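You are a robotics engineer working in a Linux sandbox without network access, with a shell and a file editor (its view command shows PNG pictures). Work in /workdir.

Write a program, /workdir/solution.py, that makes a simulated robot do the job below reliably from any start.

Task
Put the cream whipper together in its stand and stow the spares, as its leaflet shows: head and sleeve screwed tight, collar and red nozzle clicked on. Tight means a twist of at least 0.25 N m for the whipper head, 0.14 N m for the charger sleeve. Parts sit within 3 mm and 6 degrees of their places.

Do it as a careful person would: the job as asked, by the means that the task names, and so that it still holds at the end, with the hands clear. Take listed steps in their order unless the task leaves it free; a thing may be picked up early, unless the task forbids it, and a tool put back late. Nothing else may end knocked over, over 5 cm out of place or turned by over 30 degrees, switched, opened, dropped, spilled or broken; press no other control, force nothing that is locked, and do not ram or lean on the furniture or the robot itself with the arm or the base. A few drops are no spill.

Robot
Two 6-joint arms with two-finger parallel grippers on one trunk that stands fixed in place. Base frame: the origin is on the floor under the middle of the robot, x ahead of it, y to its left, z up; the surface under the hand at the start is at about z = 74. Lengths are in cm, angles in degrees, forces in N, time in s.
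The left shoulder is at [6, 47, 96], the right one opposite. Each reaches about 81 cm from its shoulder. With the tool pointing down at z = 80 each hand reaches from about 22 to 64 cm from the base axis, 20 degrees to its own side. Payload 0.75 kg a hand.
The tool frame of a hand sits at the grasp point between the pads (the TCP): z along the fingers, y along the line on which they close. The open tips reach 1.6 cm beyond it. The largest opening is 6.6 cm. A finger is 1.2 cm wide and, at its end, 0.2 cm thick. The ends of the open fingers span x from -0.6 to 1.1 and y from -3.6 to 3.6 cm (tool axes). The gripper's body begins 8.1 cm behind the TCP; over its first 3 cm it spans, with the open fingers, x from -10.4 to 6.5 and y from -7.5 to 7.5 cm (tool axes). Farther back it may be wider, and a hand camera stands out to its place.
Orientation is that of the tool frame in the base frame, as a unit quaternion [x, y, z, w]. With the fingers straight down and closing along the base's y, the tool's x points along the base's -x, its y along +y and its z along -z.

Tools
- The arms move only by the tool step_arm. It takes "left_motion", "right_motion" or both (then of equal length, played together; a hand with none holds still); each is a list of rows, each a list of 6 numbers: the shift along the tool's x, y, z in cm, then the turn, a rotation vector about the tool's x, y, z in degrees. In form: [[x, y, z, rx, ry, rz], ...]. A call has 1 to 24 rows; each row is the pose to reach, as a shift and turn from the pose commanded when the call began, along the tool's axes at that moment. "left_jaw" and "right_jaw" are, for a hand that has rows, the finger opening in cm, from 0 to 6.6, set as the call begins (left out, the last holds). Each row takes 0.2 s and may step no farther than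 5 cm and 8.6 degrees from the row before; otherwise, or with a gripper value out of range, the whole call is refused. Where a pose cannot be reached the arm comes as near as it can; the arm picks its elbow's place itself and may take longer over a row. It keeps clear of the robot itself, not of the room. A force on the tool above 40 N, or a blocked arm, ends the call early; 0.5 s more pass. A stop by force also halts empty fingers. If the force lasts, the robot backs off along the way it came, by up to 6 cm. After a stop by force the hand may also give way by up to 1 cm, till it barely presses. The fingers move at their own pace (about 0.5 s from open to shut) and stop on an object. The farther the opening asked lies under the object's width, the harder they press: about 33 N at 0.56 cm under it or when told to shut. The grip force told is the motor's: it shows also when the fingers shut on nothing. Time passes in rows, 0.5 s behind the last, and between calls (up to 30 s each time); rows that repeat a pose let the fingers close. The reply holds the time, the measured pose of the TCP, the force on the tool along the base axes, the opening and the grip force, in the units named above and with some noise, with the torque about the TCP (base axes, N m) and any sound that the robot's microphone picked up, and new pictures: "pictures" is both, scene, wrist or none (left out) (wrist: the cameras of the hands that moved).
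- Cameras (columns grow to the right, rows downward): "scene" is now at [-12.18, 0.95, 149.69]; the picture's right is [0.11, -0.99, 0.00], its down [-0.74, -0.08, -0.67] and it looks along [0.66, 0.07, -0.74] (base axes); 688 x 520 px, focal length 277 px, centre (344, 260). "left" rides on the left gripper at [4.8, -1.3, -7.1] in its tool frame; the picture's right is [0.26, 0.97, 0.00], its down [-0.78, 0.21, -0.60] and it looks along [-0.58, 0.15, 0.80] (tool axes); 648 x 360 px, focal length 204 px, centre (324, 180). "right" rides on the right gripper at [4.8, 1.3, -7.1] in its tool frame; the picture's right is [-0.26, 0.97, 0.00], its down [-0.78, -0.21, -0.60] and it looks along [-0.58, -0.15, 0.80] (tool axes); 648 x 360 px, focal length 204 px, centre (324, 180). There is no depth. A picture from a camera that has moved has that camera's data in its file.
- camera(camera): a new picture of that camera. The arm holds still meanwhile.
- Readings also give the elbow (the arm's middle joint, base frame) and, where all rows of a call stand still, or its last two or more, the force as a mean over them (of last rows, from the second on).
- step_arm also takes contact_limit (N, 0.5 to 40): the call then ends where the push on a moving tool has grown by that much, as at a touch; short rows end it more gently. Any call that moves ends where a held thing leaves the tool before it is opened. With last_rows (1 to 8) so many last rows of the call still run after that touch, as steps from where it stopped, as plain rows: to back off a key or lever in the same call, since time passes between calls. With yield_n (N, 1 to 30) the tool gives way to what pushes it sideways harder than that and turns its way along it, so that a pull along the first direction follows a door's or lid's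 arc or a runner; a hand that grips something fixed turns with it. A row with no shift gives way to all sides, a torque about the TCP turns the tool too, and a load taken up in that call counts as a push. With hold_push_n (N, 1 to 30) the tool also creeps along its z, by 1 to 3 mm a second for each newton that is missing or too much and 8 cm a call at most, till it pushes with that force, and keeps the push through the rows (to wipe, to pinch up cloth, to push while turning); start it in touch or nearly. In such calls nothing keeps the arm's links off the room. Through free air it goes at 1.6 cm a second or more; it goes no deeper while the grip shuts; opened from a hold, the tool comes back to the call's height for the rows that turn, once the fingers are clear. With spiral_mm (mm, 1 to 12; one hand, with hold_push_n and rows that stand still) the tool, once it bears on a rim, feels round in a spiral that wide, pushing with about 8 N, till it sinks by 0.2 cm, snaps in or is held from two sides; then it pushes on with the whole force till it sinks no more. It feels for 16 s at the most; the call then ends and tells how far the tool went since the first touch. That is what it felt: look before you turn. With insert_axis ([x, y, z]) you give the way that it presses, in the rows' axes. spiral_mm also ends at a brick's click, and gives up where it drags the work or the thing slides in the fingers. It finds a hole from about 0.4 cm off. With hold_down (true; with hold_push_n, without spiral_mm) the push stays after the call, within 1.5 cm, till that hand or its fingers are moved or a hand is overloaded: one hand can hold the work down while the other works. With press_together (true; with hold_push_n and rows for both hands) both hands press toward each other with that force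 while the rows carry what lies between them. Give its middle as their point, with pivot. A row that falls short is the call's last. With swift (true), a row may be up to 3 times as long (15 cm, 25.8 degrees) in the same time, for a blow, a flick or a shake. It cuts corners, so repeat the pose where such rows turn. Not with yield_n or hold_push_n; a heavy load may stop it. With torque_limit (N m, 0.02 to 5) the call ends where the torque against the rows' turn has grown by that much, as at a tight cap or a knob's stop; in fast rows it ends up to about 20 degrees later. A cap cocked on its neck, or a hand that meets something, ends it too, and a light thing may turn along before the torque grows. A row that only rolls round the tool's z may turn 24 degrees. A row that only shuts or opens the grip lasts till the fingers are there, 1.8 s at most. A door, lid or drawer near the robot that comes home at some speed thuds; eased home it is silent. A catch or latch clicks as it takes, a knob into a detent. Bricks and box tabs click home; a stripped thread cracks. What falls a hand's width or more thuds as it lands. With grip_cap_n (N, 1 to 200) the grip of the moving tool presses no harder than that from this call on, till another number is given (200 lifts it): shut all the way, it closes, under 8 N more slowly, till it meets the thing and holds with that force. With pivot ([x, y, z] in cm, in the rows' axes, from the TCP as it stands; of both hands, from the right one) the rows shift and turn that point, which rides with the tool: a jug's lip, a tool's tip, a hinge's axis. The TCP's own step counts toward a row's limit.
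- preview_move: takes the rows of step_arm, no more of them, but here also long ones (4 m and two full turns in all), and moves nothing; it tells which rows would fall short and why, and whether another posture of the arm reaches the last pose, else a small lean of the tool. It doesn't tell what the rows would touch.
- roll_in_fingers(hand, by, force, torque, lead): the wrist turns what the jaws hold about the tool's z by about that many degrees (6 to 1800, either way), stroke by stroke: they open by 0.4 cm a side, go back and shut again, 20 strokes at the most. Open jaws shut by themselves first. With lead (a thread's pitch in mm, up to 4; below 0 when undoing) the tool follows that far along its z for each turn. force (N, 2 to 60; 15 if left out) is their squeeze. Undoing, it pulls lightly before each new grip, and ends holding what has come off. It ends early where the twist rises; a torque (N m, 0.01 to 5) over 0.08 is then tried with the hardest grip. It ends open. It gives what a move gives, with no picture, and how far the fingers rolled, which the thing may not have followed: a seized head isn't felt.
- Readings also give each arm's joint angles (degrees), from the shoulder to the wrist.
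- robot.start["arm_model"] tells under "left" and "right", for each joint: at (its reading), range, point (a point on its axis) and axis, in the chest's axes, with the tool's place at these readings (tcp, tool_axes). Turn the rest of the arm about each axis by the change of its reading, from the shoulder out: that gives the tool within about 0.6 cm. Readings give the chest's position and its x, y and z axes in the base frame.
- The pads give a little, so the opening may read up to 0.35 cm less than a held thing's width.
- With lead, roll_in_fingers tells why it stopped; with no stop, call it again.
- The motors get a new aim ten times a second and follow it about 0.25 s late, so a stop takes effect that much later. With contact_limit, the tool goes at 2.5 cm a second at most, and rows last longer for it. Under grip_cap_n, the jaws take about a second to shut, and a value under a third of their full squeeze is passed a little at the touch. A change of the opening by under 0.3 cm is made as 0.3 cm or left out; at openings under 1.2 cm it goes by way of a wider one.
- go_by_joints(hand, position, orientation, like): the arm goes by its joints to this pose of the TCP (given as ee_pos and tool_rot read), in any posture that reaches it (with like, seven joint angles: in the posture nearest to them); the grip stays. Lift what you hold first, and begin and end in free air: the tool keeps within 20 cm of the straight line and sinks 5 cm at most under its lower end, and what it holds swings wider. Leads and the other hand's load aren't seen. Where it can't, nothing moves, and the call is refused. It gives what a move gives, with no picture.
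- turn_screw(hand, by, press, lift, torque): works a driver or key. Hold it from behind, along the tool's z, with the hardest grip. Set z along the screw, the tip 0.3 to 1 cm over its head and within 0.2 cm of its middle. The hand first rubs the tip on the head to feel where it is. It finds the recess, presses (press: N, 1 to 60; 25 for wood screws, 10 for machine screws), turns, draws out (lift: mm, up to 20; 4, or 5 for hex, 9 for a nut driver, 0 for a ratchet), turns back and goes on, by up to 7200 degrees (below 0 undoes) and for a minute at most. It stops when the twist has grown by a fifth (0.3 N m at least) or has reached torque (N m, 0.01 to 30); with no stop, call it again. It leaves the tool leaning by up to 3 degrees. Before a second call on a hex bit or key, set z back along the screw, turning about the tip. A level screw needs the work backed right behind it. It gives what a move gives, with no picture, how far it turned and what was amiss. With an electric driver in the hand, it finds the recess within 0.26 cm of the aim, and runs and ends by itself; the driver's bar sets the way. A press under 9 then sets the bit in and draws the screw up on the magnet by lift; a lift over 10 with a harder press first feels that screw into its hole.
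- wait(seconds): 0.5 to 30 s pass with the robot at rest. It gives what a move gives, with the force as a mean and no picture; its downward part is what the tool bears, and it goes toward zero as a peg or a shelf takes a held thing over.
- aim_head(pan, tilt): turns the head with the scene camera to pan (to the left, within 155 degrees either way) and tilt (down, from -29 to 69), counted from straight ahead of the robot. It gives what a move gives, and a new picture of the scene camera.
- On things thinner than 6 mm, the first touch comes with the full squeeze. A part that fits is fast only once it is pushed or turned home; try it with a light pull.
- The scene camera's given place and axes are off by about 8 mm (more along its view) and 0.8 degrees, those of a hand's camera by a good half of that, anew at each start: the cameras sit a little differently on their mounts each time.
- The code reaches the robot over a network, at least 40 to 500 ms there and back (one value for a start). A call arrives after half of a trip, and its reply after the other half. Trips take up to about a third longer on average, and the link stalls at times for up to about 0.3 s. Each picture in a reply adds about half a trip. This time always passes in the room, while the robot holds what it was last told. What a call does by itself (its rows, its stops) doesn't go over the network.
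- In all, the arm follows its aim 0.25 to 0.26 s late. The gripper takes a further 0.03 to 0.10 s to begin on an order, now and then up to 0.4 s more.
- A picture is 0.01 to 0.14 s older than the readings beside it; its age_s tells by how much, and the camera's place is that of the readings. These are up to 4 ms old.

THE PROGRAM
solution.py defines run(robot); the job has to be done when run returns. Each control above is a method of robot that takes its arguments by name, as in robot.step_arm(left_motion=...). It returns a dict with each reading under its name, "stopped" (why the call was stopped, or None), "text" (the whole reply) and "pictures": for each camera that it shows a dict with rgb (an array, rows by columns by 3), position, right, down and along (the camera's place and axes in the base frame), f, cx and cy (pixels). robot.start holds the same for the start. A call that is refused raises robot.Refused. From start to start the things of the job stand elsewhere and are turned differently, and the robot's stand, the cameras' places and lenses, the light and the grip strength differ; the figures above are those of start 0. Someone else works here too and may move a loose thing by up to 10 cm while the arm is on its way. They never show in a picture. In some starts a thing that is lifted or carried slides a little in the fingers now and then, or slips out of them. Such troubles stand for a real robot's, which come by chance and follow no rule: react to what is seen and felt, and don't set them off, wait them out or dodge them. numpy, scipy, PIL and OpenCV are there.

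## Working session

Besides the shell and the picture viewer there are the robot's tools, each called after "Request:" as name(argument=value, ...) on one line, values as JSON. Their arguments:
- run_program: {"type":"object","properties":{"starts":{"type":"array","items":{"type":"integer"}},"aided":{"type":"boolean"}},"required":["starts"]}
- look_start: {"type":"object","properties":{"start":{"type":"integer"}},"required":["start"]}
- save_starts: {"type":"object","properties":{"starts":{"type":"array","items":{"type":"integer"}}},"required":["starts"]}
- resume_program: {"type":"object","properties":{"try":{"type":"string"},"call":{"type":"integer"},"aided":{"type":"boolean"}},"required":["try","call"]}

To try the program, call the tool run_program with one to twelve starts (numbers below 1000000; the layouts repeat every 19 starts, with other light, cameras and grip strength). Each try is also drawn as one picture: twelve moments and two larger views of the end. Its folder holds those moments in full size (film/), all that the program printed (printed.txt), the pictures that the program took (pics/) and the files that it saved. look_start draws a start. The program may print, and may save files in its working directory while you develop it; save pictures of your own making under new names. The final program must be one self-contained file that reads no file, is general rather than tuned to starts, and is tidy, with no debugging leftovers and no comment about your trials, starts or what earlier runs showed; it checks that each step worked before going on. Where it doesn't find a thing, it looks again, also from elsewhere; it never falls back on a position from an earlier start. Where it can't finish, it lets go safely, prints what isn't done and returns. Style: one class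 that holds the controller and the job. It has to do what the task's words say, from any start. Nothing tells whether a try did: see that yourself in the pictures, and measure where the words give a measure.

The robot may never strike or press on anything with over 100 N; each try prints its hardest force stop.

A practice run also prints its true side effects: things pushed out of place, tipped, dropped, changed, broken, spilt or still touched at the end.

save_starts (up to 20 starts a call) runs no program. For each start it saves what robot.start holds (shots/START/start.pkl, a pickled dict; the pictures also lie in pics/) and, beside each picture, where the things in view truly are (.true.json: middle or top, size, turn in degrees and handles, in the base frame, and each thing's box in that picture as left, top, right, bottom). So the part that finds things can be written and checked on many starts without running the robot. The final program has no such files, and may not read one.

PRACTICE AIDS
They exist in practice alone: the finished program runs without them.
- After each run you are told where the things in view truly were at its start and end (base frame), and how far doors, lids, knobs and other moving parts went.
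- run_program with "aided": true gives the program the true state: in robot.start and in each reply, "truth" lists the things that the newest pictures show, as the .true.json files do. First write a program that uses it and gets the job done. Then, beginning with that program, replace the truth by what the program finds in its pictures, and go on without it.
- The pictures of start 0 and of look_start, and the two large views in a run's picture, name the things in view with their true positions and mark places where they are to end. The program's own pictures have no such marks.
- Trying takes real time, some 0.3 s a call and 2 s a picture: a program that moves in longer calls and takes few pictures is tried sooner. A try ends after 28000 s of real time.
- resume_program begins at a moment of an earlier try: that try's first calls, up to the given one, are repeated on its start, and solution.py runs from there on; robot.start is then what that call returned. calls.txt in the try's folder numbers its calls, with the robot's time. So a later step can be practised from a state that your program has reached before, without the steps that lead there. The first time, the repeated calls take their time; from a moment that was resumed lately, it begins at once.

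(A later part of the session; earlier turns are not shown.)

```bash
cd /workdir/dev/src && cat 00_head* 05_geom* 07_shapes* 08_parts* 09_kinds*
```

```text
"""Puts a cream whipper together in its stand and stows the spares, with two soft arms.

Lengths are in cm, angles in degrees, forces in N.  A pose is a pair (position, rotation matrix).
A part's own frame has its origin in the middle of its foot and its z along its axis.
"""
from contextlib import suppress
from itertools import product
from types import SimpleNamespace as Record

import cv2
import numpy as np
from scipy.spatial.transform import Rotation

X, Y, Z = np.eye(3)
DOWN = np.diag([-1.0, 1.0, -1.0])
NUDGES = np.vstack([np.zeros(6), np.eye(6)])
TABLE = 74.0
FAINT = 0.012
TINT_AXES = np.float32([[1 / 3, 1, 0], [1 / 3, -1, -1], [1 / 3, 0, 1]])

# ---------------------------------------------------------------- the robot
UPPER_ARM = np.array([5.955, 0.0, 30.0])
FOREARM = 30.0
HAND = 19.975
JOINT_LOW = np.array([-100, -95, 20, -168, 12, -170.0])
JOINT_HIGH = np.array([125, 66, 165, 168, 121, 170.0])
ERROR_SPREAD = [1.5, 0.4, 0.4, 4, 4, 4, 0.02, 0.02, 0.02, 0.12, 0.12, 0.12, 0.4, 0.4, 0.3, 0.25, 0.25, 0.01]
STIFFNESS = np.array([43, 265, 227, 78, 37, 10.4])
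JOINT_SCATTER = np.array([0.06, 0.03, 0.07, 0, 0, 0.03])
DEAD_BAND = np.array([0.29, 0.66, 0.36, 0.13, 0.09, 0.37])
MOUNTS = {"left": ([4.842, -1.303, -7.035], [-31.19, -24.02, 72.40]),
          "right": ([4.825, 1.377, -7.204], [-25.72, -33.39, 100.83])}
# Straight pieces of a finger's outline: both ends (y counts from the jaw), the bright side, samples.
FINGER_EDGES = [([-0.238, 0.024, 1.2], [-2.415, 0.630, -4.8], 1, 14),
                ([0.7, -0.005, 1.487], [0.1, -0.005, 1.487], 1, 4),
                ([1.7, 2.085, -2.8], [0.892, 0.326, 1.2], 1, 12),
                ([1.0, 0.717, -5.662], [1.5, 0.717, -5.662], -1, 5),
                ([1.737, 0.666, -5.15], [1.116, 0.600, -4.5], -1, 5)]
# Convex pieces of a finger by their corners: z, distance from the jaw, half width.
FINGER_PIECES = [[(1.49, 0, 0.49), (1.49, 0.2, 0.49), (-5, 0.65, 2.84), (-4.4, 2.8, 1.68)],
                 [(z, out, half) for z, half in ((-4.1, 1.6), (-4.9, 2.4), (-5.5, 2.65), (-6.4, 2.3))
                  for out in (0.6, 3.2)] + [(-8.1, 0.8, 1.7), (-8.1, 3.4, 1.7)]]
WIDE = 6.6
ROOM = 0.8
PAD = np.array([0.33, 0, 1.1])
# Balls that cover the gripper's body in the tool frame: x, y, z, radius.
BODY_BALLS = ([(x, y, -9.5, 1.7) for x in (-1.7, 2.3) for y in (-6.3, -3.8, -1.3, 1.3, 3.8, 6.3)]
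              + [(5.1, y, -7.6, 1.7) for y in (-1.3, 1.3)]
              + [(x, y, z, 2.3) for x, z in ((-7.2, -11.6), (-9.7, -11.2), (-4.8, -14)) for y in (-1, 1)]
              + [(0, 0, z, 3.4) for z in (-12.5, -16, -20)])
PARKED = np.array([0.0, -35, 115, 0, 90, 0])
SURVEY = {"left": [[-14, -4, 116, 26, 76, -98], [2, -24, 132, 6, 74, -82], [14, -2, 114, -34, 48, -138],
                   [48, -20, 134, -46, 50, -68], [60, -16, 130, -44, 70, -42], [70, 44, 46, -42, 88, -116],
                   [50, 48, 34, 18, 102, 52], [72, -6, 118, -22, 60, 88], [-10, -8, 116, 40, 42, 126]],
          "right": [[-6, -38, 154, 58, 20, 120], [-4, 4, 110, 28, 38, 140], [-4, 16, 96, 58, 62, 58],
                    [30, 32, 62, 44, 82, 58], [80, 34, 64, -44, 80, 104], [62, -26, 134, -34, 72, -22],
                    [34, -14, 134, -36, 20, -128], [64, 44, 38, -24, 90, -114], [38, 16, 88, -38, 74, -138],
                    [20, 28, 68, 8, 90, -70], [22, -20, 124, -24, 54, -68]]}
# A grip's tilts against a part's axis, and its spins about that axis.
TILTS = np.arange(-150, 151, 10.0)
SPINS = np.arange(0, 360, 10.0)


def turn(vector):
    """The rotation matrix of a rotation vector, or of many."""
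    return Rotation.from_rotvec(np.array(vector, float), degrees=True).as_matrix()


def turn_of(matrix):
    """The rotation vector of a rotation matrix, or of many."""
    return Rotation.from_matrix(matrix).as_rotvec(degrees=True)


def about(axis, angle):
    """Rotation matrices about one unit axis by any array of angles."""
    angle = np.radians(angle)[..., None, None]
    cross = np.array([[0, -axis[2], axis[1]], [axis[2], 0, -axis[0]], [-axis[1], axis[0], 0]])
    return np.eye(3) + np.sin(angle) * cross + (1 - np.cos(angle)) * (cross @ cross)


def norm(vectors):
    return np.sqrt(np.sum(np.square(vectors), axis=-1))


def unit(vectors):
    return vectors / np.maximum(norm(vectors), 1e-9)[..., None]


def angle_between(a, b):
    return np.degrees(np.arccos(np.clip(np.sum(unit(a) * unit(b), axis=-1), -1, 1)))


def heading(vector):
    return np.degrees(np.arctan2(vector[..., 1], vector[..., 0]))


def swing(a, b):
    """The least rotation that takes direction a to direction b."""
    axis = np.cross(a, b)
    if norm(axis) < 1e-6:
        axis = np.cross(a, X if abs(a[0]) < 0.8 else Y)
    return turn(unit(axis) * angle_between(a, b))


def compose(a, b):
    """Pose b, given in the frame of pose a, in the frame that a is given in."""
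    return a[0] + (a[1] @ np.asarray(b[0], float)[..., None])[..., 0], a[1] @ b[1]


def inverse(pose):
    back = np.swapaxes(pose[1], -1, -2)
    return -(back @ pose[0][..., None])[..., 0], back


def disc(radius, step):
    """Level shifts on a grid, up to a radius."""
    ticks = np.arange(-int(radius / step), int(radius / step) + 1) * step
    shifts = np.array(list(product(ticks, ticks, [0.0])))
    return shifts[norm(shifts) <= radius]


def project(view, points):
    """Pixels of points in a picture; what lies behind the camera lands far outside."""
    local = (points - view.pose[0]) @ view.pose[1]
    return local[..., :2] / np.maximum(local[..., 2:], 1e-3) * view.f + view.centre


def rays(view, pixels):
    flat = (pixels - view.centre) / view.f
    return unit(np.concatenate([flat, np.ones_like(flat[..., :1])], -1) @ view.pose[1].T)


def sample(image, pixels):
    """An image's values between its pixels, for any array of places."""
    flat = np.clip(pixels.reshape(-1, 2), -9, 9999).astype(np.float32)
    padded = np.concatenate([flat, np.zeros((256 - len(flat) % 256, 2), np.float32)])
    values = cv2.remap(image, padded.reshape(-1, 256, 2), None, cv2.INTER_LINEAR,
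                       borderMode=cv2.BORDER_REPLICATE)
    return values.reshape(len(padded), -1)[:len(flat)].reshape(pixels.shape[:-1] + image.shape[2:])


def peak(curves, index):
    """The place of each curve's peak near the given index, finer than its samples."""
    index = np.clip(index, 1, curves.shape[1] - 2)
    before, at, after = (curves[np.arange(len(curves)), index + k] for k in (-1, 0, 1))
    return index + np.clip(0.5 * (before - after) / np.minimum(before - 2 * at + after, -1e-9), -1, 1)


def lathe(*outline, bore=0.0, mouths="", at=(0, 0)):
    """A turned piece: its outline by (z, radius) from the foot up, and the ends at which a bore opens."""
    z, r = np.array([(outline[0][0], 0), *outline, (outline[-1][0], 0)], float).T
    return Record(z=z, r=r, bore=bore, mouths=mouths, at=np.array([*at, 0.0]),
                  top=np.array([*at, z[-1]]), bound=np.hypot(r.max(), np.ptp(z) / 2))


def shape_of(*pieces, plate=None, extra=(), weight=0.0):
    """A shape of turned pieces, maybe on a plate (half length, half width, height), with its edges worked out.

    rims are points on fixed edges: place, tangent, and the normals of both faces.  flanks are
    rings (axis point, radius, outward and upward part of the normal) that an outline may touch."""
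    rims, flanks, solids = [], [], list(extra)
    for piece in pieces:
        z, r = piece.z, piece.r
        normals = unit(np.column_stack([np.diff(z), -np.diff(r)]))
        rings = [(z[k], r[k], normals[k - 1], normals[k]) for k in range(1, len(z) - 1)]
        rings += [(z[end], piece.bore, normals[end], (-1, 0))
                  for end, mouth in ((0, "foot"), (-1, "top")) if mouth in piece.mouths]
        spacing = 0.1 + 0.07 * piece.bound
        for height, radius, *faces in rings:
            for out in about(Z, np.linspace(0, 360, int(6.3 * radius / spacing) + 4, endpoint=False)) @ X:
                rims.append([piece.at + radius * out + height * Z, np.cross(Z, out),
                             *(face[0] * out + face[1] * Z for face in faces)])
        for k in np.flatnonzero(np.diff(z) > 0):
            count = int((z[k + 1] - z[k]) / spacing + 0.7)
            flanks += [(*piece.at[:2], z[k] + share * (z[k + 1] - z[k]), r[k] + share * (r[k + 1] - r[k]), *normals[k])
                       for share in (np.arange(count) + 0.5) / count]
            solids.append((*piece.at[:2], z[k], z[k + 1], 0, 0, max(r[k:k + 2])))
    if plate:
        solids.append((0, 0, 0, plate[2], *plate[:2], 0))
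        for out, height in product((X, Y, -X, -Y), (0, plate[2])):
            along = np.cross(Z, out)
            rims += [[(out + share * along) * plate + height * Z, along, out, Z if height else -Z]
                     for share in np.linspace(-0.9, 0.9, int(3 * abs(along @ plate)))]
    ring = about(Z, np.arange(15, 360, 30)) @ X
    corners = np.vstack([[x, y, z] + np.sign(ring) * [half_x, half_y, 0] + radius * ring
                         for x, y, *levels, half_x, half_y, radius in solids for z in levels])
    knobs = [solid for solid in solids if solid[0] or solid[1]]
    height, span = corners[:, 2].max(), norm(corners[:, :2]).max()
    return Record(pieces=pieces, plate=plate, rims=np.array(rims), flanks=np.reshape(flanks, (-1, 6)), solids=solids,
                  corners=corners, height=height, span=span, bound=np.hypot(span, height / 2), weight=weight,
                  knobs=knobs)


ATTITUDES = np.array([swing(Z, unit(lean + Z)) @ about(Z, roll) @ DOWN
                      for lean in disc(1.3, 0.3) for roll in np.arange(0, 360, 20)])

# ---------------------------------------------------------------- the things
CUP = lathe((1.4, 3.45), (3.4, 3.45), bore=3.17, mouths="top", at=(-6.5, 0))
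TUBES = [lathe((1.4, 1.27), (4.6, 1.27), bore=1.05, mouths="top", at=(x, 2.6)) for x in (1.07, 5.07, 9.07)]
PEGS = [lathe((1.4, 0.39), (2.25, 0.39), at=(x, -2.6)) for x in (2.55, 7.57)]
INLET = lathe((2.4, 1.2), (5.2, 1.2), bore=1.0, mouths="top", at=(1.47, 0))
OUTLET = lathe((2.4, 0.69), (3.4, 0.69), bore=0.39, mouths="top", at=(-1.75, 0))
STAND = shape_of(CUP, *TUBES, *PEGS, plate=(11.2, 5.2, 1.35))
FLASK = shape_of(lathe((0, 2.7), (0.12, 2.92), (0.35, 3), (9.1, 3), (9.8, 2.52), (11.5, 2.52), bore=2.23, mouths="top"),
                 weight=3.0)
SEAL = shape_of(lathe((0, 2.0), (0.8, 2.1), (0.8, 2.5), (1.1, 2.5), bore=1.68, mouths="top foot"))
HEAD = shape_of(lathe((0, 3), (2.4, 3)), INLET, OUTLET, extra=[(0, 3.7, 0, 2.8, 0, 0.75, 0.4)])
PIN = shape_of(lathe((0, 0.25), (0.88, 0.25), (0.88, 0.6), (1.7, 0.6)))
COLLAR = shape_of(lathe((0, 1.05), (2.03, 1.05), (2.03, 0.45), (2.65, 0.45), (2.8, 0.33), bore=0.8, mouths="foot"))
NOZZLE = shape_of(lathe((0, 0.84), (1.15, 0.84), (2.2, 0.5), (2.57, 0.5), bore=0.6, mouths="foot"))
CHARGER = shape_of(lathe((0, 0.43), (0.7, 0.43), (1.6, 0.9), (5.8, 0.9), (6.3, 0.56), (6.5, 0.15)))
SLEEVE = shape_of(lathe((0, 1.55), (5.78, 1.55), (6, 1.3), bore=1.32, mouths="foot"))
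BLOCK = shape_of(*[lathe((1, 1.38), (4, 1.38), bore=1.08, mouths="top", at=(x, 0)) for x in (-8, -4, 0, 4)],
                 lathe((1, 0.7), (2, 0.7), at=(8.45, 0)), plate=(11, 2.5, 1))
BOTTLE = shape_of(lathe((0, 2.4), (10, 2.4), (12.8, 1.2), (15, 1.2), (15, 1.45), (16, 1.45), bore=0.8, mouths="top"))
JIGGER = shape_of(lathe((0, 1.75), (3.4, 0.8), (7.5, 2.05), bore=1.9, mouths="top"))
LEAFLET = shape_of(plate=(15.2, 21, 0.1), extra=[(-0.3 * deep, 0, -deep - 4, 0, 15.2 - 0.9 * deep, 21, 0)
                                                 for deep in (0, 4, 8, 12)])
UNSEEN = shape_of(extra=[(55, -15, 0, 16.5, 35, 75, 0), (76.5, -15, 0, 27, 13.5, 75, 0)])
DECK = shape_of(extra=[(0, 0, 3, 10.2, 18.3, 62, 0), (6, 47, 10, 20, 0, 0, 9), (6, -47, 10, 20, 0, 0, 9)])

# Each kind's shape, its tint against the table (brightness, red, blue), how well its edges usually match,
# how many there are, and the tilts at which it can rest.
KINDS = {name: Record(shape=shape, tint=np.array(tint), score=score, count=count, rests=rests)
         for name, shape, tint, score, count, rests in [
    ("block", BLOCK, (-0.2, 0.25, -0.5), 0.42, 1, [0]),
    ("stand", STAND, (-1.25, 0.04, -0.06), 0.4, 1, [0]),
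    ("brown bottle", BOTTLE, (-1.45, 0.3, -0.35), 0.45, 1, [0]),
    ("yellow bottle", BOTTLE, (-0.95, 0.2, -1.1), 0.35, 1, [0]),
    ("blue bottle", BOTTLE, (-1.15, 0, 0.3), 0.35, 1, [0]),
    ("jigger", JIGGER, (-1, 0.2, -1.1), 0.5, 1, [0]),
    ("flask", FLASK, (-0.4, 0, 0), 0.58, 1, [0]),
    ("head", HEAD, (-1, 0, 0), 0.55, 1, [0]),
    ("seal", SEAL, (-0.3, 0.55, -0.5), 0.7, 1, [0, 180]),
    ("red nozzle", NOZZLE, (-0.8, 1.05, -0.2), 0.5, 1, [105, 0]),
    ("blue nozzle", NOZZLE, (-1, -0.4, 0.5), 0.55, 1, [0, 105]),
    ("clear bottle", BOTTLE, (-0.4, 0, -0.05), 0.32, 1, [0]),
    ("sleeve", SLEEVE, (0.1, 0, 0), 0.55, 1, [90, 0, 180]),
    ("charger", CHARGER, (-0.5, 0, 0), 0.55, 4, [0, 90]),
    ("pin", PIN, (-0.7, 0.25, -0.8), 0.4, 1, [0, 90, 180]),
    ("collar", COLLAR, (-0.3, 0, 0), 0.35, 1, [90, 0]),
    ("white nozzle", NOZZLE, (-0.2, 0, 0), 0.38, 1, [0, 105])]}
# Each part's width between the fingers, the squeeze, and where it may be pinched, the best place first
# (height on the part, depth along the fingers, offset from its axis).
GRIPS = {name: Record(width=width, open=min(width + ROOM, WIDE), force=force, pinches=pinches)
         for name, width, force, *pinches in [
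    ("flask", 5.04, 200, (10.8, 1.0)),
    ("seal", 0.82, 15, (0.95, 1.1, 2.09), (0.95, 1.1, -2.09)),
    ("head", 6.0, 200, (1.3, 0.9)),
    ("pin", 1.2, 200, (1.3, 1.15), (1.1, 1.35)),
    ("collar", 2.1, 200, (1.2, 1.05), (1.2, 1.3)),
    ("charger", 1.8, 200, (5.0, 0.8), (5.0, 1.25), (3.6, 1.25), (2.3, 1.25)),
    ("sleeve", 3.1, 200, (4.7, 0.85), (5.0, 1.25), (3.0, 1.2), (1.2, 1.2)),
    *[(colour + " nozzle", 1.68, 200, (0.85, 1.15), (0.8, 1.33)) for colour in ("red", "white", "blue")]]}
# The leaflet's steps.  seat is the place of the part's foot on its host.  Above the seat, the part hangs free at
# clear, may bear on a rim at rim, and is surely in below caught.  slack is its play to the sides.
STEPS = [Record(**{"clear": rim, "click": False, "press": None, "thread": None, **more},
                rises=(more.get("lowest", 0.1), rim, more.get("clear", rim) + 2.2),
                number=number, kind=kind, host=host, seat=np.array(seat), rim=rim, caught=caught, slack=slack)
         for number, (kind, host, seat, rim, caught, slack, more) in enumerate([
    ("flask", "stand", CUP.at + 1.4 * Z, 2.0, 1.2, 0.2, {}),
    ("seal", "flask", 10.7 * Z, 0.8, 0.62, 0.2, {"lowest": 0.7, "press": (1.1, 4.0)}),
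    ("head", "flask", 10.2 * Z, 1.6, 1.1, 0.16,
     {"thread": Record(pitch=0.233, twist=0.25, press=35, lift=2.5, across=(2.4, 5.11))}),
    ("pin", "head", OUTLET.top - 0.88 * Z, 0.88, 0.55, 0.13, {}),
    ("collar", "head", OUTLET.at + 2.6 * Z, 0.82, 0.5, 0.11, {"clear": 1.65, "click": True, "press": (2.03, 1.3)}),
    ("red nozzle", "head", OUTLET.at + 4.65 * Z, 0.8, 0.5, 0.15, {"click": True, "press": (2.5, 0.5)}),
    ("charger", "head", INLET.at + 2.4 * Z, 1.6, 0.7, 0.3, {"clear": 2.8}),
    ("sleeve", "head", INLET.top - 1.4 * Z, 1.4, 0.95, 0.11,
     {"clear": 5.1, "thread": Record(pitch=0.15, twist=0.14, press=19, lift=0, across=None)}),
    ("white nozzle", "stand", PEGS[0].at + 1.4 * Z, 0.85, 0.45, 0.18, {}),
    ("blue nozzle", "stand", PEGS[1].at + 1.4 * Z, 0.85, 0.45, 0.18, {}),
    *[("charger", "stand", tube.at + 1.4 * Z, 2.0, 0.9, 0.3, {"clear": 3.2}) for tube in TUBES]])]
TURNS = 3
LEVELS = {"stand": TABLE, "flask": TABLE + 1.4, "head": TABLE + 11.6}
# The table as a map, at a height at which every part has some body.
CELL = 0.2
GROUND = np.stack(np.meshgrid(np.arange(20, 78, CELL), np.arange(-58, 56, CELL), TABLE + 0.9), -1)[:, :, 0]
```

```bash
cd /workdir/dev/src && cat 10_arm* 20_plan*
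```

```text
class Whipper:
    """The controller of both arms and the job that they do."""

    def __init__(self, robot):
        self.robot = robot
        self.reply = robot.start
        self.arms = []
        for name, side in (("left", -1), ("right", 1)):
            arm = Record(name=name, side=side, shoulder=np.array([6.0, -47.0 * side, 96.0]),
                         errors=np.zeros(18), mount=np.zeros(6), push=np.zeros(6), point=np.zeros(3),
                         jaw=WIDE, held=None, grip=None, width=0.0)
            self.read(arm)
            arm.aim = self.forward(arm, arm.q + self.lead(arm, arm.q))
            self.arms.append(arm)
        self.things = [Record(kind="deck", shape=DECK, pose=(TABLE * Z, np.eye(3)), host=None)]
        self.unknown = []
        self.snaps = 0
        self.last_seen = {}
        self.mounted = {}
        self.chance = np.random.default_rng(0)

    # ------------------------------------------------------------ kinematics
    @staticmethod
    def chain(arm, q):
        """Elbow, wrist, tool position and tool rotation, seen from the shoulder, for joint angles (..., 6)."""
        q = np.moveaxis(np.asarray(q, float), -1, 0)
        waist = about(Z, arm.side * q[0])
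        elbow = waist @ about(Y, q[1]) @ UPPER_ARM
        forearm = waist @ about(Y, q[1] + q[2])
        wrist = elbow + FOREARM * forearm[..., 2]
        tool = forearm @ about(Z, arm.side * q[3]) @ about(Y, q[4]) @ about(Z, arm.side * q[5])
        return elbow, wrist, wrist + HAND * tool[..., 2], tool

    def forward(self, arm, q):
        """Where the robot takes its tool to be at these joint readings."""
        place, rotation = self.chain(arm, q)[2:]
        return arm.shoulder + place, rotation

    @staticmethod
    def footing(arm, errors):
        """Where an arm truly stands.  Its errors are those of six joints, the camera's mount and the footing."""
        return arm.shoulder + errors[..., 12:15], turn(errors[..., 15:])

    def tool(self, arm, q=None, errors=None):
        """Where the tool truly is at these joint readings."""
        errors = arm.errors if errors is None else errors
        return compose(self.footing(arm, errors), self.chain(arm, (arm.q if q is None else q) + errors[..., :6])[2:])

    def joints_for(self, arm, pose):
        """The joint readings that truly put the tool at a pose, or at many."""
        pose = compose(inverse(self.footing(arm, arm.errors)), pose)
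        wrist = pose[0] - HAND * pose[1][..., 2]
        upper = norm(UPPER_ARM)
        span = np.clip(norm(wrist), 1.0, upper + FOREARM - 1e-6)
        slope = np.degrees(np.arctan2(norm(wrist[..., :2]), wrist[..., 2]))
        first = slope - np.degrees(np.arccos((upper ** 2 + span ** 2 - FOREARM ** 2) / (2 * upper * span)))
        second = slope + np.degrees(np.arccos((FOREARM ** 2 + span ** 2 - upper ** 2) / (2 * FOREARM * span)))
        first = first - angle_between(UPPER_ARM, Z)
        rest = np.swapaxes(about(Z, heading(wrist)) @ about(Y, second), -1, -2) @ pose[1]
        return np.stack([arm.side * heading(wrist), first, second - first, arm.side * heading(rest[..., 2]),
                         angle_between(rest[..., 2], Z), arm.side * heading(rest[..., 2, :] * [-1, 1, 1])],
                        -1) - arm.errors[:6]

    @staticmethod
    def leeway(q):
        """How far joint angles lie inside the range in which the arm works well."""
        return np.minimum(q - JOINT_LOW, JOINT_HIGH - q).min(-1)

    # ------------------------------------------------------------ moving
    def read(self, arm):
        """Takes the joint angles from the last reply, sharpened by the finer reading of the tool's pose."""
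        q = np.delete(np.array(self.reply[arm.name + "_joint angles"], float), 2)
        place, rotation = self.forward(arm, q + 0.1 * NUDGES)
        told = Rotation.from_quat(self.reply[arm.name + "_tool_rot"]).as_matrix()
        miss = np.hstack([5 * (place - self.reply[arm.name + "_ee_pos"]), 0.5 * turn_of(rotation @ told.T)])
        slope = (miss[1:] - miss[0]) / 0.1
        arm.q = q - np.linalg.solve(slope @ slope.T + np.eye(6), slope @ miss[0])
        arm.opening = self.reply[arm.name + "_opening"]

    def call(self, control, **arguments):
        reply = getattr(self.robot, control)(**arguments)
        if "left_ee_pos" in reply:
            self.reply = reply
            for arm in self.arms:
                self.read(arm)
        self.snaps += any("heard" in line and "snap" in line for line in reply["text"].split("\n"))
        return reply

    def lead(self, arm, q, push=np.zeros(6)):
        """How far the soft joints have to be aimed ahead to bear their weight and to push.

        push is a force and a torque (N m) along the base axes, at the arm's point of work."""
        elbow, wrist, place, rotation = self.chain(arm, (q + arm.errors[:6])[..., None, :] + 0.01 * NUDGES)
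        push = np.asarray(push)[..., None, :]
        work = (0.06 * elbow[..., 2] + 0.08 * wrist[..., 2] + 0.4 * rotation[..., 2, 2]
                + 0.01 * ((place + rotation @ arm.point) * push[..., :3]).sum(-1))
        if arm.held:
            work += 0.01 * arm.held.shape.weight * place[..., 2]
        turned = 0.5 * np.cross(rotation[..., :1, :, :], rotation, axis=-2).sum(-1)
        work += (turned * push[..., 3:]).sum(-1)
        return np.degrees(np.degrees(work[..., 1:] - work[..., :1]) / 0.01 / STIFFNESS)

    def play(self, arm, aims, **options):
        """Sends tool poses as rows, with more between where a step is too long.  Tells whether all ran as asked."""
        poses = [arm.aim]
        for pose in zip(*aims):
            shift, rotation = pose[0] - poses[-1][0], turn_of(pose[1] @ poses[-1][1].T)
            count = int(max(norm(shift) / 4.9, norm(rotation) / 8.4)) + 1
            poses += [(pose[0] - share * shift, turn(-share * rotation) @ pose[1])
                      for share in np.arange(count)[::-1] / count]
        for first in range(1, len(poses), 24):
            chunk = poses[first:first + 24]
            rows = [[*shift, *turn_of(rotation)] for shift, rotation in (compose(inverse(arm.aim), each) for each in chunk)]
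            reply = self.call("step_arm", **{arm.name + "_motion": np.array(rows).tolist()}, **options)
            arm.aim = chunk[-1]
            if reply["stopped"] or "short by" in reply["text"]:
                arm.aim, arm.push = self.forward(arm, arm.q + self.lead(arm, arm.q)), np.zeros(6)
            if arm.held and ("left the tool" in reply["text"] or arm.opening < 0.3 * arm.width):
                thing, arm.held = arm.held, None
                self.forget(thing, self.tool(arm)[0])
                raise RuntimeError(f"the {thing.kind} slipped out of the fingers")
            if arm.aim is not chunk[-1]:
                return False
        return True

    def follow(self, arm, path, push=None, **options):
        """Drives the joint readings along a path, leading each joint by its friction's dead band.

        With a push the arm is in touch, and the push grows to that on the way.  Without one it ends in
        free air, where what remains of the error tells what the motors truly aim at.  They take up a new
        aim only after a clear step, so the last rows step within the shoulder's dead band."""
        path = np.atleast_2d(path)
        pushes = np.linspace(arm.push, np.zeros(6) if push is None else push, len(path) + 1)[1:]
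        lean = np.clip(np.diff(np.vstack([arm.q, path]), axis=0) / 0.01, -1, 1)
        aims = path + lean * DEAD_BAND + self.lead(arm, path, pushes)
        if push is None:
            rest = aims[-1] - lean[-1] * DEAD_BAND * [1, 1, 1, 0, 0, 1]
            aims = np.vstack([aims, aims[-1], rest + np.outer([0.35, -0.1], NUDGES[2]) * np.copysign(1, lean[-1, 1])])
        arm.push = pushes[-1]
        ran = self.play(arm, self.forward(arm, aims), **options)
        if ran and push is None:
            miss = np.clip(path[-1] - arm.q, -3, 3)
            arm.aim = self.forward(arm, aims[-1] - miss * np.clip(np.abs(miss), 0.35, 0.6))
        return ran

    def pace(self, arm, path, speed):
        """Rows along a dense joint path: gentle at both ends, and no longer than speed (cm a row) between."""
        place, rotation = self.forward(arm, path)
        turned = norm(turn_of(np.swapaxes(rotation[:-1], 1, 2) @ rotation[1:]))
        effort = np.max([norm(np.diff(place, axis=0)) / speed, turned / min(6.8, 4 * speed),
                         np.abs(np.diff(path, axis=0)).max(1) / 10], axis=0)
        clock = np.concatenate([[0], np.cumsum(effort + 1e-9)])
        count = int(np.ceil(clock[-1] + min(1.5, clock[-1])))
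        steps = np.minimum(1, np.minimum(0.6 * np.arange(1, count + 1), 0.3 * np.arange(count, 0, -1) + 0.05))
        ticks = np.cumsum(steps) / steps.sum() * clock[-1]
        return np.stack([np.interp(ticks, clock, angles) for angles in path.T], 1)

    def line(self, arm, start, end, count=12):
        """Joint readings along the straight way between two tool poses."""
        share = np.linspace(0, 1, count)[:, None]
        return self.joints_for(arm, (start[0] + share * (end[0] - start[0]),
                                     turn(share * turn_of(end[1] @ start[1].T)) @ start[1]))

    def slide(self, arm, pose, speed=1.0, push=None, **options):
        """Moves the tool straight to a pose."""
        path = self.line(arm, self.tool(arm), pose)
        if self.leeway(path[1:]).min() < min(-8, self.leeway(path[0])) or np.abs(np.diff(path, axis=0)).max() > 90:
            raise RuntimeError(f"the {arm.name} arm can't make a straight move")
        goal = self.sparing(arm, path[-1])
        path = np.where(goal == arm.q, goal, path + np.linspace(0, goal - path[-1], len(path)))
        return self.follow(arm, self.pace(arm, path, speed), push, **options)

    def sparing(self, arm, goal):
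        """A posture that brings the point of work to the same place, but spares sticky joints small moves."""
        place, rotation = self.tool(arm, goal + 0.01 * NUDGES)
        place = place + rotation @ arm.point
        slope = np.hstack([(place[1:] - place[0]) * [1, 1, 0.5], 0.07 * turn_of(rotation[1:] @ rotation[0].T)]) / 0.01
        choices = []
        for still in product((False, True), (False, True), (False, True), [False], [False], (False, True)):
            still = np.array(still)
            q = np.where(still, arm.q, goal)
            q[~still] -= np.linalg.lstsq(slope[~still].T, (q - goal) @ slope, rcond=0.01)[0]
            choices.append((np.sum(((q - goal) @ slope) ** 2) + np.sum(JOINT_SCATTER[~still] ** 2), q))
        return min(choices, key=lambda choice: choice[0])[1]

    def settle(self, arm, pose, within=0.05, tries=5):
        """Nudges the tool in free air until it rests at a pose; its height counts less."""
        for tried in range(tries):
            place, rotation = self.tool(arm)
            miss = place - pose[0] + (rotation - pose[1]) @ arm.point
            if norm(miss * [1, 1, 0.4]) < within * (1 + tried / 3) and norm(turn_of(rotation @ pose[1].T)) < 1.5:
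                break
            self.slide(arm, pose)

    def set_jaw(self, arm, opening, force=200, rows=2):
        """Opens or shuts the fingers while the arm holds still."""
        arm.jaw = float(np.clip(opening, 0, WIDE))
        still = np.tile(arm.aim[0], (rows, 1)), np.tile(arm.aim[1], (rows, 1, 1))
        self.play(arm, still, grip_cap_n=force, **{arm.name + "_jaw": arm.jaw})

    # ------------------------------------------------------------ keeping clear
    @staticmethod
    def hand_balls(opening):
        """Balls over the fingers and the gripper's body, in the tool frame."""
        balls = []
        for depth in (0, 0.5, 1.1, 1.8, 2.6, 3.5, 4.5, 5.5, 6.6, 8.0):
            wedge = min(depth, 6.8)
            for out, half in ((0.1 * wedge, 0.5 + 0.34 * wedge), (0.2 + 0.44 * wedge, 0.5 + 0.24 * wedge)):
                across = (-half, 0, half) if depth < 3 else np.linspace(-half, half, 4)
                balls += [(0.33 + x, side * (opening / 2 + out), 1.52 - depth, 0.03 * depth)
                          for x in across for side in (-1, 1)]
        return np.array(balls + BODY_BALLS)

    def load_balls(self, thing, grip):
        """Balls over a held thing, in the tool frame."""
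        shape = thing.shape
        heights = np.linspace(0, shape.height, 2 + int(shape.height / 1.5))
        rim = about(Z, np.arange(0, 360, 45)) @ X * shape.span
        points = (rim[:, None] + np.outer(heights, Z)).reshape(-1, 3)
        return np.column_stack([grip[0] + points @ grip[1].T, np.zeros(len(points))])

    def arm_balls(self, arm, q, on_tool):
        """Centres (postures, balls, 3) and radii of the balls over a whole arm."""
        elbow, wrist, place, rotation = self.chain(arm, np.atleast_2d(q) + arm.errors[:6])
        foot = self.footing(arm, arm.errors)
        share = np.linspace(0, 0.88, 7)[:, None]
        centres = np.concatenate([place[:, None] + on_tool[:, :3] @ np.swapaxes(rotation, 1, 2),
                                  elbow[:, None] + share * (wrist - elbow)[:, None]], 1)
        return foot[0] + centres @ foot[1].T, np.concatenate([on_tool[:, 3], np.full(len(share), 3.8)])

    @staticmethod
    def distance_to(thing, points, knobs_only=False):
        """How far points lie outside the solids of a thing, or just those beside its axis."""
        local = (points - thing.pose[0]) @ thing.pose[1]
        least = np.full(points.shape[:-1], 99.0)
        for x, y, low, high, half_x, half_y, radius in thing.shape.knobs if knobs_only else thing.shape.solids:
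            over_x, over_y = np.abs(local[..., 0] - x) - half_x, np.abs(local[..., 1] - y) - half_y
            aside = (np.hypot(np.maximum(over_x, 0), np.maximum(over_y, 0))
                     + np.minimum(np.maximum(over_x, over_y), 0) - radius)
            above = np.maximum(low - local[..., 2], local[..., 2] - high)
            least = np.minimum(least, np.hypot(np.maximum(aside, 0), np.maximum(above, 0))
                               + np.minimum(np.maximum(aside, above), 0))
        return least

    def clearance(self, arm, q, opening=None, work=None, partner=None):
        """The least gap (up to 5 cm) between an arm with its load and all else, for each posture.

        With a part to work on, that part doesn't count, the fingertips may come close to the table, and
        gaps count for less the farther they are from the fingers."""
        on_tool = self.hand_balls(arm.opening if opening is None else opening)
        if arm.held and not work:
            on_tool = np.vstack([on_tool, self.load_balls(arm.held, arm.grip)])
        centres, radii = self.arm_balls(arm, q, on_tool)
        gaps = np.minimum((centres[..., 2] - TABLE - radii) * np.where(bool(work) & (radii < 0.1), 8, 1), 5.0)
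        for thing in self.things + self.unknown:
            near = norm(centres - self.middle(thing)) < thing.shape.bound + radii + 5
            if near.any() and thing is not arm.held:
                gaps[near] = np.minimum(gaps[near], self.distance_to(thing, centres[near], thing is work)
                                        - np.broadcast_to(radii, near.shape)[near])
        if partner:
            theirs, their_radii = self.arm_balls(partner, partner.q, np.array([(0, 0, -2, 6), (-2, 0, -11, 11)]))
            for centre, radius in zip(theirs[0], their_radii):
                near = norm(centres[:, 0] - centre) < 40
                gaps[near] = np.minimum(gaps[near], norm(centres[near] - centre) - radii - radius)
        bulk = np.minimum(radii, 1.8) * bool(work)
        return ((gaps + 0.35 * bulk) / (1 + 1.6 * bulk)).min(1)

    def partner(self, arm):
        return self.arms[arm.side < 0]

    @staticmethod
    def middle(thing):
        return thing.pose[0] + thing.pose[1][:, 2] * thing.shape.height / 2

    def route(self, arm, goal, margin=2.5):
        """A joint path to a posture that keeps a margin, or near its ends at least the room it has there."""
        ends = np.array([arm.q, goal])
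        room = self.clearance(arm, ends, partner=self.partner(arm)) - 0.25

        def leg(a, b):
            path = np.linspace(a, b, 2 + int((np.abs(b - a) / [1.5, 1.5, 2, 4, 4, 8]).max()))
            away = (np.abs(path[:, None] - ends) * [1, 1, 1, 0.3, 0.3, 0.1]).max(2)
            needed = np.minimum(margin, (room + 0.12 * away).min(1))
            for stride in (5, 1):
                if (self.clearance(arm, path[::stride], partner=self.partner(arm)) < needed[::stride]).any():
                    return None
            return path

        def raised(q, rise, back):
            return np.clip(q + [0, -back, back - rise, 0, rise, 0], JOINT_LOW + 1, JOINT_HIGH - 1)

        detours = [[]] + [[raised(ends.mean(0), rise, rise / 2)] for rise in (8, 16, 26)]
        detours += [[raised(arm.q, rise, back), raised(goal, rise, back)]
                    for rise, back in ((8, 8), (16, 14), (26, 24), (20, 40), (40, 40))]
        detours += [[raised(q, *self.chance.uniform([0, -5], 45)) + self.chance.normal(size=6) * [8, 0, 0, 0, 0, 0]
                     for q in ends] for _ in range(60)]
        for stops in detours:
            stops, legs = [arm.q, *stops, goal], []
            while len(legs) < len(stops) - 1 and (not legs or legs[-1] is not None):
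                legs.append(leg(stops[len(legs)], stops[len(legs) + 1]))
            if legs[-1] is not None:
                return np.vstack(legs)
        raise RuntimeError(f"no free way for the {arm.name} arm")

    def travel(self, arm, goal):
        """Takes an arm through free air to a posture, with the other arm out of the way."""
        if goal is not PARKED:
            self.park(self.partner(arm))
        for speed in (3.5, 2.0, 1.2):
            if self.follow(arm, self.pace(arm, self.route(arm, np.array(goal, float)), speed)):
                if np.abs(arm.q - goal).max() < 4:
                    return
        raise RuntimeError(f"the {arm.name} arm is held up on its way")

    def park(self, arm):
        if np.abs(arm.q - PARKED).max() > 5:
            self.travel(arm, PARKED)
```

```bash
cd /workdir/dev/src && cat 30_calib* 40_vision*
```

```text
    # ------------------------------------------------------------ pictures and calibration
    def camera_pose(self, view, errors=None):
        """Where a hand's picture was truly taken, given the errors of its arm."""
        errors = view.arm.errors if errors is None else errors
        return compose(self.tool(view.arm, view.q, errors), self.mount_pose(view.arm, errors[..., 6:12]))

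    @staticmethod
    def mount_pose(arm, errors):
        place, rotation = MOUNTS[arm.name]
        return place + errors[..., :3], turn(errors[..., 3:]) @ turn(rotation)

    def look(self, arm=None):
        """A new picture from a hand's camera, or from the head's."""
        name = arm.name if arm else "scene"
        picture = self.call("camera", camera=name)["pictures"][name]
        axes = Rotation.from_matrix(np.column_stack([picture[key] for key in ("right", "down", "along")]))
        view = Record(arm=arm, rgb=np.ascontiguousarray(picture["rgb"]), f=picture["f"],
                      centre=np.array([picture["cx"], picture["cy"]]) - 0.5,
                      pose=(np.array(picture["position"]), axes.as_matrix()), q=arm and arm.q,
                      robot=[(each, each.q, each.opening) for each in self.arms])
        if arm:
            view.pose = self.camera_pose(view)
        return view

    def finger_outline(self, arm, view, mount):
        """Pixels along the open fingers' outline, and the normals toward its bright side."""
        eye = Record(pose=self.mount_pose(arm, mount), f=view.f, centre=view.centre)
        pixels, normals = [], []
        for side, (start, end, bright, count) in product((-1, 1), FINGER_EDGES):
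            pixels.append(project(eye, (np.linspace(start, end, count) + Y * WIDE / 2) * [1, side, 1]))
            along = unit(pixels[-1][-1] - pixels[-1][0])
            normals.append(np.tile(side * bright * along[::-1] * [-1, 1], (count, 1)))
        return np.vstack(pixels), np.vstack(normals)

    def calibrate_mount(self, arm, views):
        """Finds how a camera sits on its hand from the outline of the fingers, which all its pictures share."""
        stack = np.sort([view.rgb.max(2) for view in views], axis=0)
        image = cv2.GaussianBlur(stack[len(views) // 3:].mean(0).astype(np.float32), (0, 0), 0.8)
        for reach in (30, 20, 10, 5, 3, 3):
            pixels, normals = self.finger_outline(arm, views[0], arm.mount)
            steps = np.arange(-reach - 1, reach + 1.1, 0.5)
            values = sample(image, pixels[:, None] + normals[:, None] * steps[:, None])
            rise = values[:, 4:] - values[:, :-4]
            miss = steps[2] + 0.5 * peak(rise, (rise / (values[:, :-4] + (20 if reach > 5 else 1e4))).argmax(1))
            good = (rise.max(1) > 15) & (np.abs(pixels - views[0].centre) < views[0].centre - 3).all(1)
            slope = np.stack([((self.finger_outline(arm, views[0], arm.mount + 0.01 * step)[0] - pixels)
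                               * normals).sum(1) / 0.01 for step in np.eye(6)], 1)
            change, prior = np.zeros(6), np.repeat([1.0, 0.5], 3) * reach / 3
            for scale in (1, 0.5, 0.25, 0.15):
                weight = good / (1 + ((miss - slope @ change) / (scale * reach)) ** 2)
                change = np.linalg.solve((slope.T * weight) @ slope + np.diag(prior),
                                         slope.T @ (weight * miss) - prior * arm.mount)
            arm.mount = arm.mount + change
        if np.median(np.abs(miss)) > 0.8:
            raise RuntimeError(f"the {arm.name} camera doesn't show its fingers as expected")

    def open_pixels(self, view):
        """Where in a picture the robot itself doesn't stand in the way."""
        mask = np.ones(view.rgb.shape[:2], np.uint8)
        for arm, q, opening in view.robot:
            place, rotation = self.tool(arm, q)
            for side, piece in product((-1, 1), FINGER_PIECES):
                corners = [(0.35 + way * half, side * (opening / 2 + out), z)
                           for z, out, half in piece for way in (-1, 1)]
                corners = (place + np.array(corners) @ rotation.T - view.pose[0]) @ view.pose[1]
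                if corners[:, 2].max() > 0.5:
                    pixels = corners[:, :2] / np.maximum(corners[:, 2:], 0.2) * view.f + view.centre
                    cv2.fillConvexPoly(mask, cv2.convexHull(np.round(pixels).astype(np.int32)), 0)
            if arm is not view.arm:
                centres, radii = self.arm_balls(arm, q, np.array(BODY_BALLS))
                for centre, radius in zip(centres[0], radii):
                    if (centre - view.pose[0]) @ view.pose[1][:, 2] > radius + 1:
                        rim = about(unit(centre - view.pose[0]), np.arange(0, 360, 30)) @ unit(
                            np.cross(centre - view.pose[0], view.pose[1][:, 1]))
                        cv2.fillConvexPoly(mask, project(view, centre + radius * rim).astype(np.int32), 0)
        return cv2.erode(mask, np.ones((5, 5), np.uint8))

    def landmarks(self, views):
        """Spots that show in several pictures: their rough places, and rows (view, spot, u, v, size)."""
        finder = cv2.SIFT_create(900, contrastThreshold=0.018, enable_precise_upscale=True)
        spots = []
        for view in views:
            mask = cv2.erode(self.open_pixels(view), np.ones((7, 7), np.uint8))
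            keys, looks = finder.detectAndCompute(cv2.cvtColor(view.rgb, cv2.COLOR_RGB2GRAY), mask)
            spots.append(Record(marks=np.array([(*key.pt, key.size) for key in keys]),
                                looks=np.sqrt(looks / looks.sum(1, keepdims=True))) if len(keys) > 12 else None)
        links = []
        for i, j in product(range(len(views)), repeat=2):
            if i <= j or not spots[i] or not spots[j]:
                continue
            unlike = np.sqrt(np.maximum(2 - 2 * spots[i].looks @ spots[j].looks.T, 0))
            best, two = unlike.argmin(1), np.partition(unlike, 1, axis=1)
            kept = np.flatnonzero((two[:, 0] < 0.82 * two[:, 1]) & (unlike.argmin(0)[best] == np.arange(len(best))))
            a, b = spots[i].marks[kept, :2], spots[j].marks[best[kept], :2]
            plane = unit(np.cross(views[j].pose[0] - views[i].pose[0], rays(views[i], a)))
            near = np.abs((plane * rays(views[j], b)).sum(1)) < 0.2
            if near.sum() < 12:
                continue
            agree = cv2.findEssentialMat((a[near] - views[i].centre) / views[i].f,
                                         (b[near] - views[j].centre) / views[j].f,
                                         np.eye(3), cv2.RANSAC, 0.99, 0.006, 200)[1]
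            if agree is not None and agree.sum() >= 11:
                links += [(two[k, 0], (i, k), (j, best[k])) for k in kept[near][agree[:, 0] > 0]]
        track_of = {}
        for _, a, b in sorted(links):
            first, second = track_of.setdefault(a, dict([a])), track_of.setdefault(b, dict([b]))
            if not set(first) & set(second):
                first.update(second)
                track_of.update({member: first for member in second.items()})
        places, rows = [], []
        for track in {id(track): track for track in track_of.values()}.values():
            eyes = np.array([views[i].pose[0] for i in track])
            sights = np.array([rays(views[i], spots[i].marks[k, :2]) for i, k in track.items()])
            across = np.eye(3) - sights[:, :, None] * sights[:, None]
            if len(track) < 3 or np.linalg.eigvalsh(across.mean(0))[0] < 0.01:
                continue
            place = np.linalg.solve(across.sum(0), np.einsum("nij,nj->i", across, eyes))
            if angle_between(place - eyes, sights).max() < 12:
                rows += [(i, len(places), *spots[i].marks[k]) for i, k in track.items()]
                places.append(place)
        return np.array(places), np.array(rows)

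    def calibrate(self, views):
        for arm in self.arms:
            self.calibrate_mount(arm, [view for view in views if view.arm is arm])
            arm.errors[6:12] = arm.mount
        for view in views:
            view.pose = self.camera_pose(view)
        places, rows = self.landmarks(views)
        if len(places) < 60:
            raise RuntimeError("too few landmarks to calibrate the arms")
        return self.adjust(views, places, np.full(places.shape, 30.0), rows)

    def adjust(self, views, first_places, doubts, rows):
        """Finds the joints' offsets by making all pictures agree on the landmarks.  Returns the sure ones."""
        places = first_places.copy()
        seen_in, spot = rows[:, 0].astype(int), rows[:, 1].astype(int)
        # Unknowns: the errors of each arm, and a little play in each picture.
        expected = np.concatenate([np.pad(arm.mount, 6) for arm in self.arms] + [np.zeros(6 * len(views))])
        spread = np.concatenate([ERROR_SPREAD] * 2 + [np.repeat([0.015, 0.04], 3)] * len(views))
        errors = expected.copy()
        for sweep in range(16):
            miss, by_place = np.zeros((len(rows), 2)), np.zeros((len(rows), 2, 3))
            normal, pull = np.diag(spread ** -2.0), (expected - errors) / spread ** 2
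            coupling = np.zeros((len(places), len(errors), 3))
            stray = np.zeros(len(rows))
            for i, view in enumerate(views):
                own, here = np.r_[18 * (view.arm.side > 0) + np.arange(18), 36 + 6 * i + np.arange(6)], seen_in == i
                trials = errors[own] + np.vstack([np.zeros(len(own)), 1e-3 * np.eye(len(own))])
                eye, axes = compose(self.camera_pose(view, trials[:, :-6]), (trials[:, -6:-3], turn(trials[:, -3:])))
                pixels = project(Record(pose=(eye[:, None], axes), f=view.f, centre=view.centre), places[spot[here]])
                view.pose = eye[0], axes[0]
                blur = 0.25 + 0.04 * rows[here, 4]
                stray[here] = norm(rows[here, 2:4] - pixels[0]) / blur
                weight = 1 / blur / np.hypot(1, stray[here] / max(1.5, 40 * 0.6 ** sweep))
                miss[here] = (rows[here, 2:4] - pixels[0]) * weight[:, None]
                moved = project(view, places[spot[here]] + 1e-3 * np.eye(3)[:, None])
                by_place[here] = np.moveaxis(moved - pixels[0], 0, 2) * 1e3 * weight[:, None, None]
                by_error = np.moveaxis(pixels[1:] - pixels[0], 0, 2) * 1e3 * weight[:, None, None]
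                normal[np.ix_(own, own)] += np.einsum("nki,nkj->ij", by_error, by_error)
                pull[own] += np.einsum("nki,nk->i", by_error, miss[here])
                coupling[np.ix_(spot[here], own)] += np.swapaxes(by_error, 1, 2) @ by_place[here]
            firmness, place_pull = np.eye(3) / doubts[:, None] ** 2, (first_places - places) / doubts ** 2
            np.add.at(firmness, spot, np.swapaxes(by_place, 1, 2) @ by_place)
            np.add.at(place_pull, spot, np.einsum("nki,nk->ni", by_place, miss))
            give = np.linalg.inv(firmness)
            passed = coupling @ give
            change = np.linalg.solve(normal - np.tensordot(passed, coupling, ([0, 2], [0, 2])),
                                     pull - np.einsum("nij,nj->i", passed, place_pull))
            places += np.clip(np.einsum("nij,nj->ni", give, place_pull - change @ coupling), -10, 10)
            errors += change
        if np.median(stray) > 2:
            raise RuntimeError("the pictures don't agree on where the arms are")
        self.arms[0].errors, self.arms[1].errors = errors[:18], errors[18:36]
        return places[(np.bincount(spot, stray < 2.5) >= 3) & (np.trace(give, axis1=1, axis2=2) < 0.2)]

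    def survey(self):
        """Pictures of the whole table from both hands."""
        views = []
        for arm in self.arms:
            for posture in SURVEY[arm.name]:
                self.travel(arm, posture)
                self.call("wait", seconds=0.5)
                views.append(self.look(arm))
        return views

    # ------------------------------------------------------------ fitting shapes to pictures
    @staticmethod
    def hidden_by(thing, points, eye):
        """Which points a thing hides from an eye."""
        start = (points - thing.pose[0]) @ thing.pose[1]
        way = unit(eye - points) @ thing.pose[1]
        hidden = np.zeros(len(points), bool)
        if thing.shape.plate:
            ahead = (thing.shape.plate[2] - start[:, 2]) / np.maximum(way[:, 2], 1e-6)
            hidden = (ahead > 0.1) & (np.abs(start + ahead[:, None] * way) < thing.shape.plate)[:, :2].all(1)
        for piece in thing.shape.pieces:
            offset = piece.at + Z * (piece.z[0] + piece.z[-1]) / 2 - start
            nearest = np.clip((offset * way).sum(1), 0, norm(eye - points))
            depth = piece.bound ** 2 - norm(offset - nearest[:, None] * way) ** 2
            near = (depth > 0) & ~hidden
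            if near.any():
                half = np.sqrt(depth[near])
                steps = np.geomspace(np.maximum(nearest[near] - half, 0.1), nearest[near] + half + 0.1, 16)
                passed = start[near] - piece.at + steps[..., None] * way[near]
                hidden[near] = (norm(passed[..., :2]) < np.interp(passed[..., 2], piece.z, piece.r) - 0.02).any(0)
        return hidden

    def contour(self, thing, eye, streaks=False):
        """Points and tangents along the edges of a thing that show from an eye, or also along its streaks of light."""
        shape, (place, rotation) = thing.shape, thing.pose
        local = (eye - place) @ rotation
        facing = np.einsum("nkj,nj->nk", shape.rims[:, 2:], local - shape.rims[:, 0]) > 0
        sharp = (shape.rims[:, 2] * shape.rims[:, 3]).sum(1) < 0.5
        edges = [shape.rims[np.where(sharp, facing.any(1), facing[:, 0] != facing[:, 1]), :2]]
        sight = local - shape.flanks[:, :3]
        radius, outward, upward = shape.flanks[:, 3:].T[..., None]
        grazing = (radius - upward / outward * sight[:, 2:]) / np.maximum(norm(sight[:, :2]), 1e-6)[:, None]
        toward = unit(sight * [1, 1, 0])
        for side in (-1, 1, -0.5, 0.5, -0.2, 0.2) if streaks else (-1, 1):
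            angle = side * np.arccos(np.clip(grazing, -1, 1))
            out = np.cos(angle) * toward + np.sin(angle) * toward[:, [1, 0, 2]] * [-1, 1, 0]
            edges.append(np.stack([shape.flanks[:, :3] + radius * out, outward * Z - upward * out],
                                  1)[np.abs(grazing[:, 0]) < 0.95])
        edges = np.concatenate(edges) @ rotation.T
        edges = edges[~self.hidden_by(thing, place + edges[:, 0], eye)]
        return place + edges[:, 0], edges[:, 1]

    def prepare(self, view):
        """Adds to a picture its slopes of tone, the run of its edges, and where the robot isn't in the way."""
        tone = cv2.GaussianBlur(view.rgb.astype(np.float32), (0, 0), 0.7)
        level = cv2.blur(tone.mean(2), (15, 15))[..., None] + 30
        view.slopes = [cv2.Scharr(tone, -1, *way, scale=1 / 32) / level for way in ((1, 0), (0, 1))]
        uu, vv, uv = (cv2.GaussianBlur(np.einsum("ijk,ijk->ij", view.slopes[a], view.slopes[b]) / 3, (0, 0), 0.6)
                      for a, b in ((0, 0), (1, 1), (0, 1)))
        shading = cv2.morphologyEx(uu + vv, cv2.MORPH_OPEN, np.ones((5, 5), np.uint8))
        view.open, view.covered = np.pad(self.open_pixels(view)[2:-2, 2:-2], 2), False
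        energy = uu + vv + np.clip(1.5 * shading, 0, 6 * FAINT ** 2) + FAINT ** 2 / 2 + 2 * np.quantile(uu + vv, 0.3)
        view.grain = np.dstack([uu - vv, 2 * uv, energy]) * (view.open / energy)[..., None]
        return view

    def shows(self, view, points, but=()):
        """Which points nothing hides in a picture."""
        shown = self.in_sight(view, project(view, points))
        for thing in self.things:
            if shown.any() and not any(thing is exempt for exempt in but):
                shown[shown] = ~self.hidden_by(thing, points[shown], view.pose[0])
        return shown

    def edges_in(self, view, thing, hidden_too=False, streaks=False):
        """A thing's edges in a picture: points, pixels and normals."""
        points, tangents = self.contour(thing, view.pose[0], streaks)
        shown = slice(None) if hidden_too else self.shows(view, points, [thing])
        pixels = project(view, points[shown])
        along = project(view, points[shown] + 0.01 * tangents[shown]) - pixels
        return points[shown], pixels, unit(along[:, ::-1] * [-1, 1])

    @staticmethod
    def crossings(view, pixels, normals, reach):
        """Where along each normal a picture has edges that run the right way, and how clear each is."""
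        steps = np.arange(-reach, reach + 0.1, 0.75)
        du, dv = (sample(slope, pixels[:, None] + normals[:, None] * steps[:, None]) for slope in view.slopes)
        nu, nv = normals.T[..., None, None]
        across, along = np.mean((du * nu + dv * nv) ** 2, 2), np.mean((du * nv - dv * nu) ** 2, 2)
        height = np.sqrt(across)
        before, at, after = height[:, :-2], height[:, 1:-1], height[:, 2:]
        places = steps[1:-1] + 0.375 * (before - after) / np.minimum(before - 2 * at + after, -1e-9)
        clear = across / (cv2.dilate(across, np.ones((1, 9), np.uint8)) + 6 * along + FAINT ** 2)
        is_peak = (at > before) & (at >= after)
        return np.where(is_peak, places, 0), np.where(is_peak, clear[:, 1:-1], 0)

    def fit(self, thing, views, spread, reach=3.0, play=0.5, axes=np.eye(3)):
        """Moves a thing until its edges lie on those in the pictures.  Returns the share that does.

        spread tells how far it may be off: shifts along, and turns about, the axes."""
        spread = np.concatenate([np.maximum(spread, 1e-4), np.full(2 * len(views), play)])
        moved, matched = np.zeros(len(spread)), np.zeros(1)
        for blurs in ((reach, reach, 0.7 * reach), (0.7 * reach, 0.5 * reach, 1.0, 1.0), (0.8, 0.7, 0.7, 0.7)):
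            middle, slopes, places, weights = self.middle(thing), [], [], []
            for i, view in enumerate(views):
                points, pixels, normals = self.edges_in(view, thing)
                if len(points) < 4:
                    continue
                by_shift = ((project(view, points + 1e-3 * np.eye(3)[:, None]) - pixels) * normals).sum(2).T * 1e3
                slope = np.zeros((len(points), len(spread)))
                slope[:, :6] = np.hstack([by_shift @ axes, np.radians(np.cross(points - middle, by_shift)) @ axes])
                slope[:, 6 + 2 * i:8 + 2 * i] = normals
                found = self.crossings(view, pixels + moved[6 + 2 * i:8 + 2 * i], normals, 2 * blurs[0] + 3)
                for kept, new in zip((slopes, places, weights), (slope, *found)):
                    kept.append(new)
            if not slopes:
                return 0.0
            slope, places, weights = np.vstack(slopes), np.vstack(places), np.vstack(weights)
            change = np.zeros(len(spread))
            for blur in blurs:
                odds = weights * np.exp(-0.5 * ((places - (slope @ change)[:, None]) / blur) ** 2)
                matched = odds.max(1)
                odds /= (odds.sum(1, keepdims=True) + 0.25) * (2 * blur) ** 2
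                firmness = (slope.T * odds.sum(1)) @ slope + np.diag(spread ** -2.0)
                change = np.linalg.solve(firmness, slope.T @ (odds * places).sum(1) - moved / spread ** 2)
            moved += change
            thing.pose = compose((middle + axes @ change[:3], turn(axes @ change[3:6])),
                                 (thing.pose[0] - middle, thing.pose[1]))
        return matched.mean()
```

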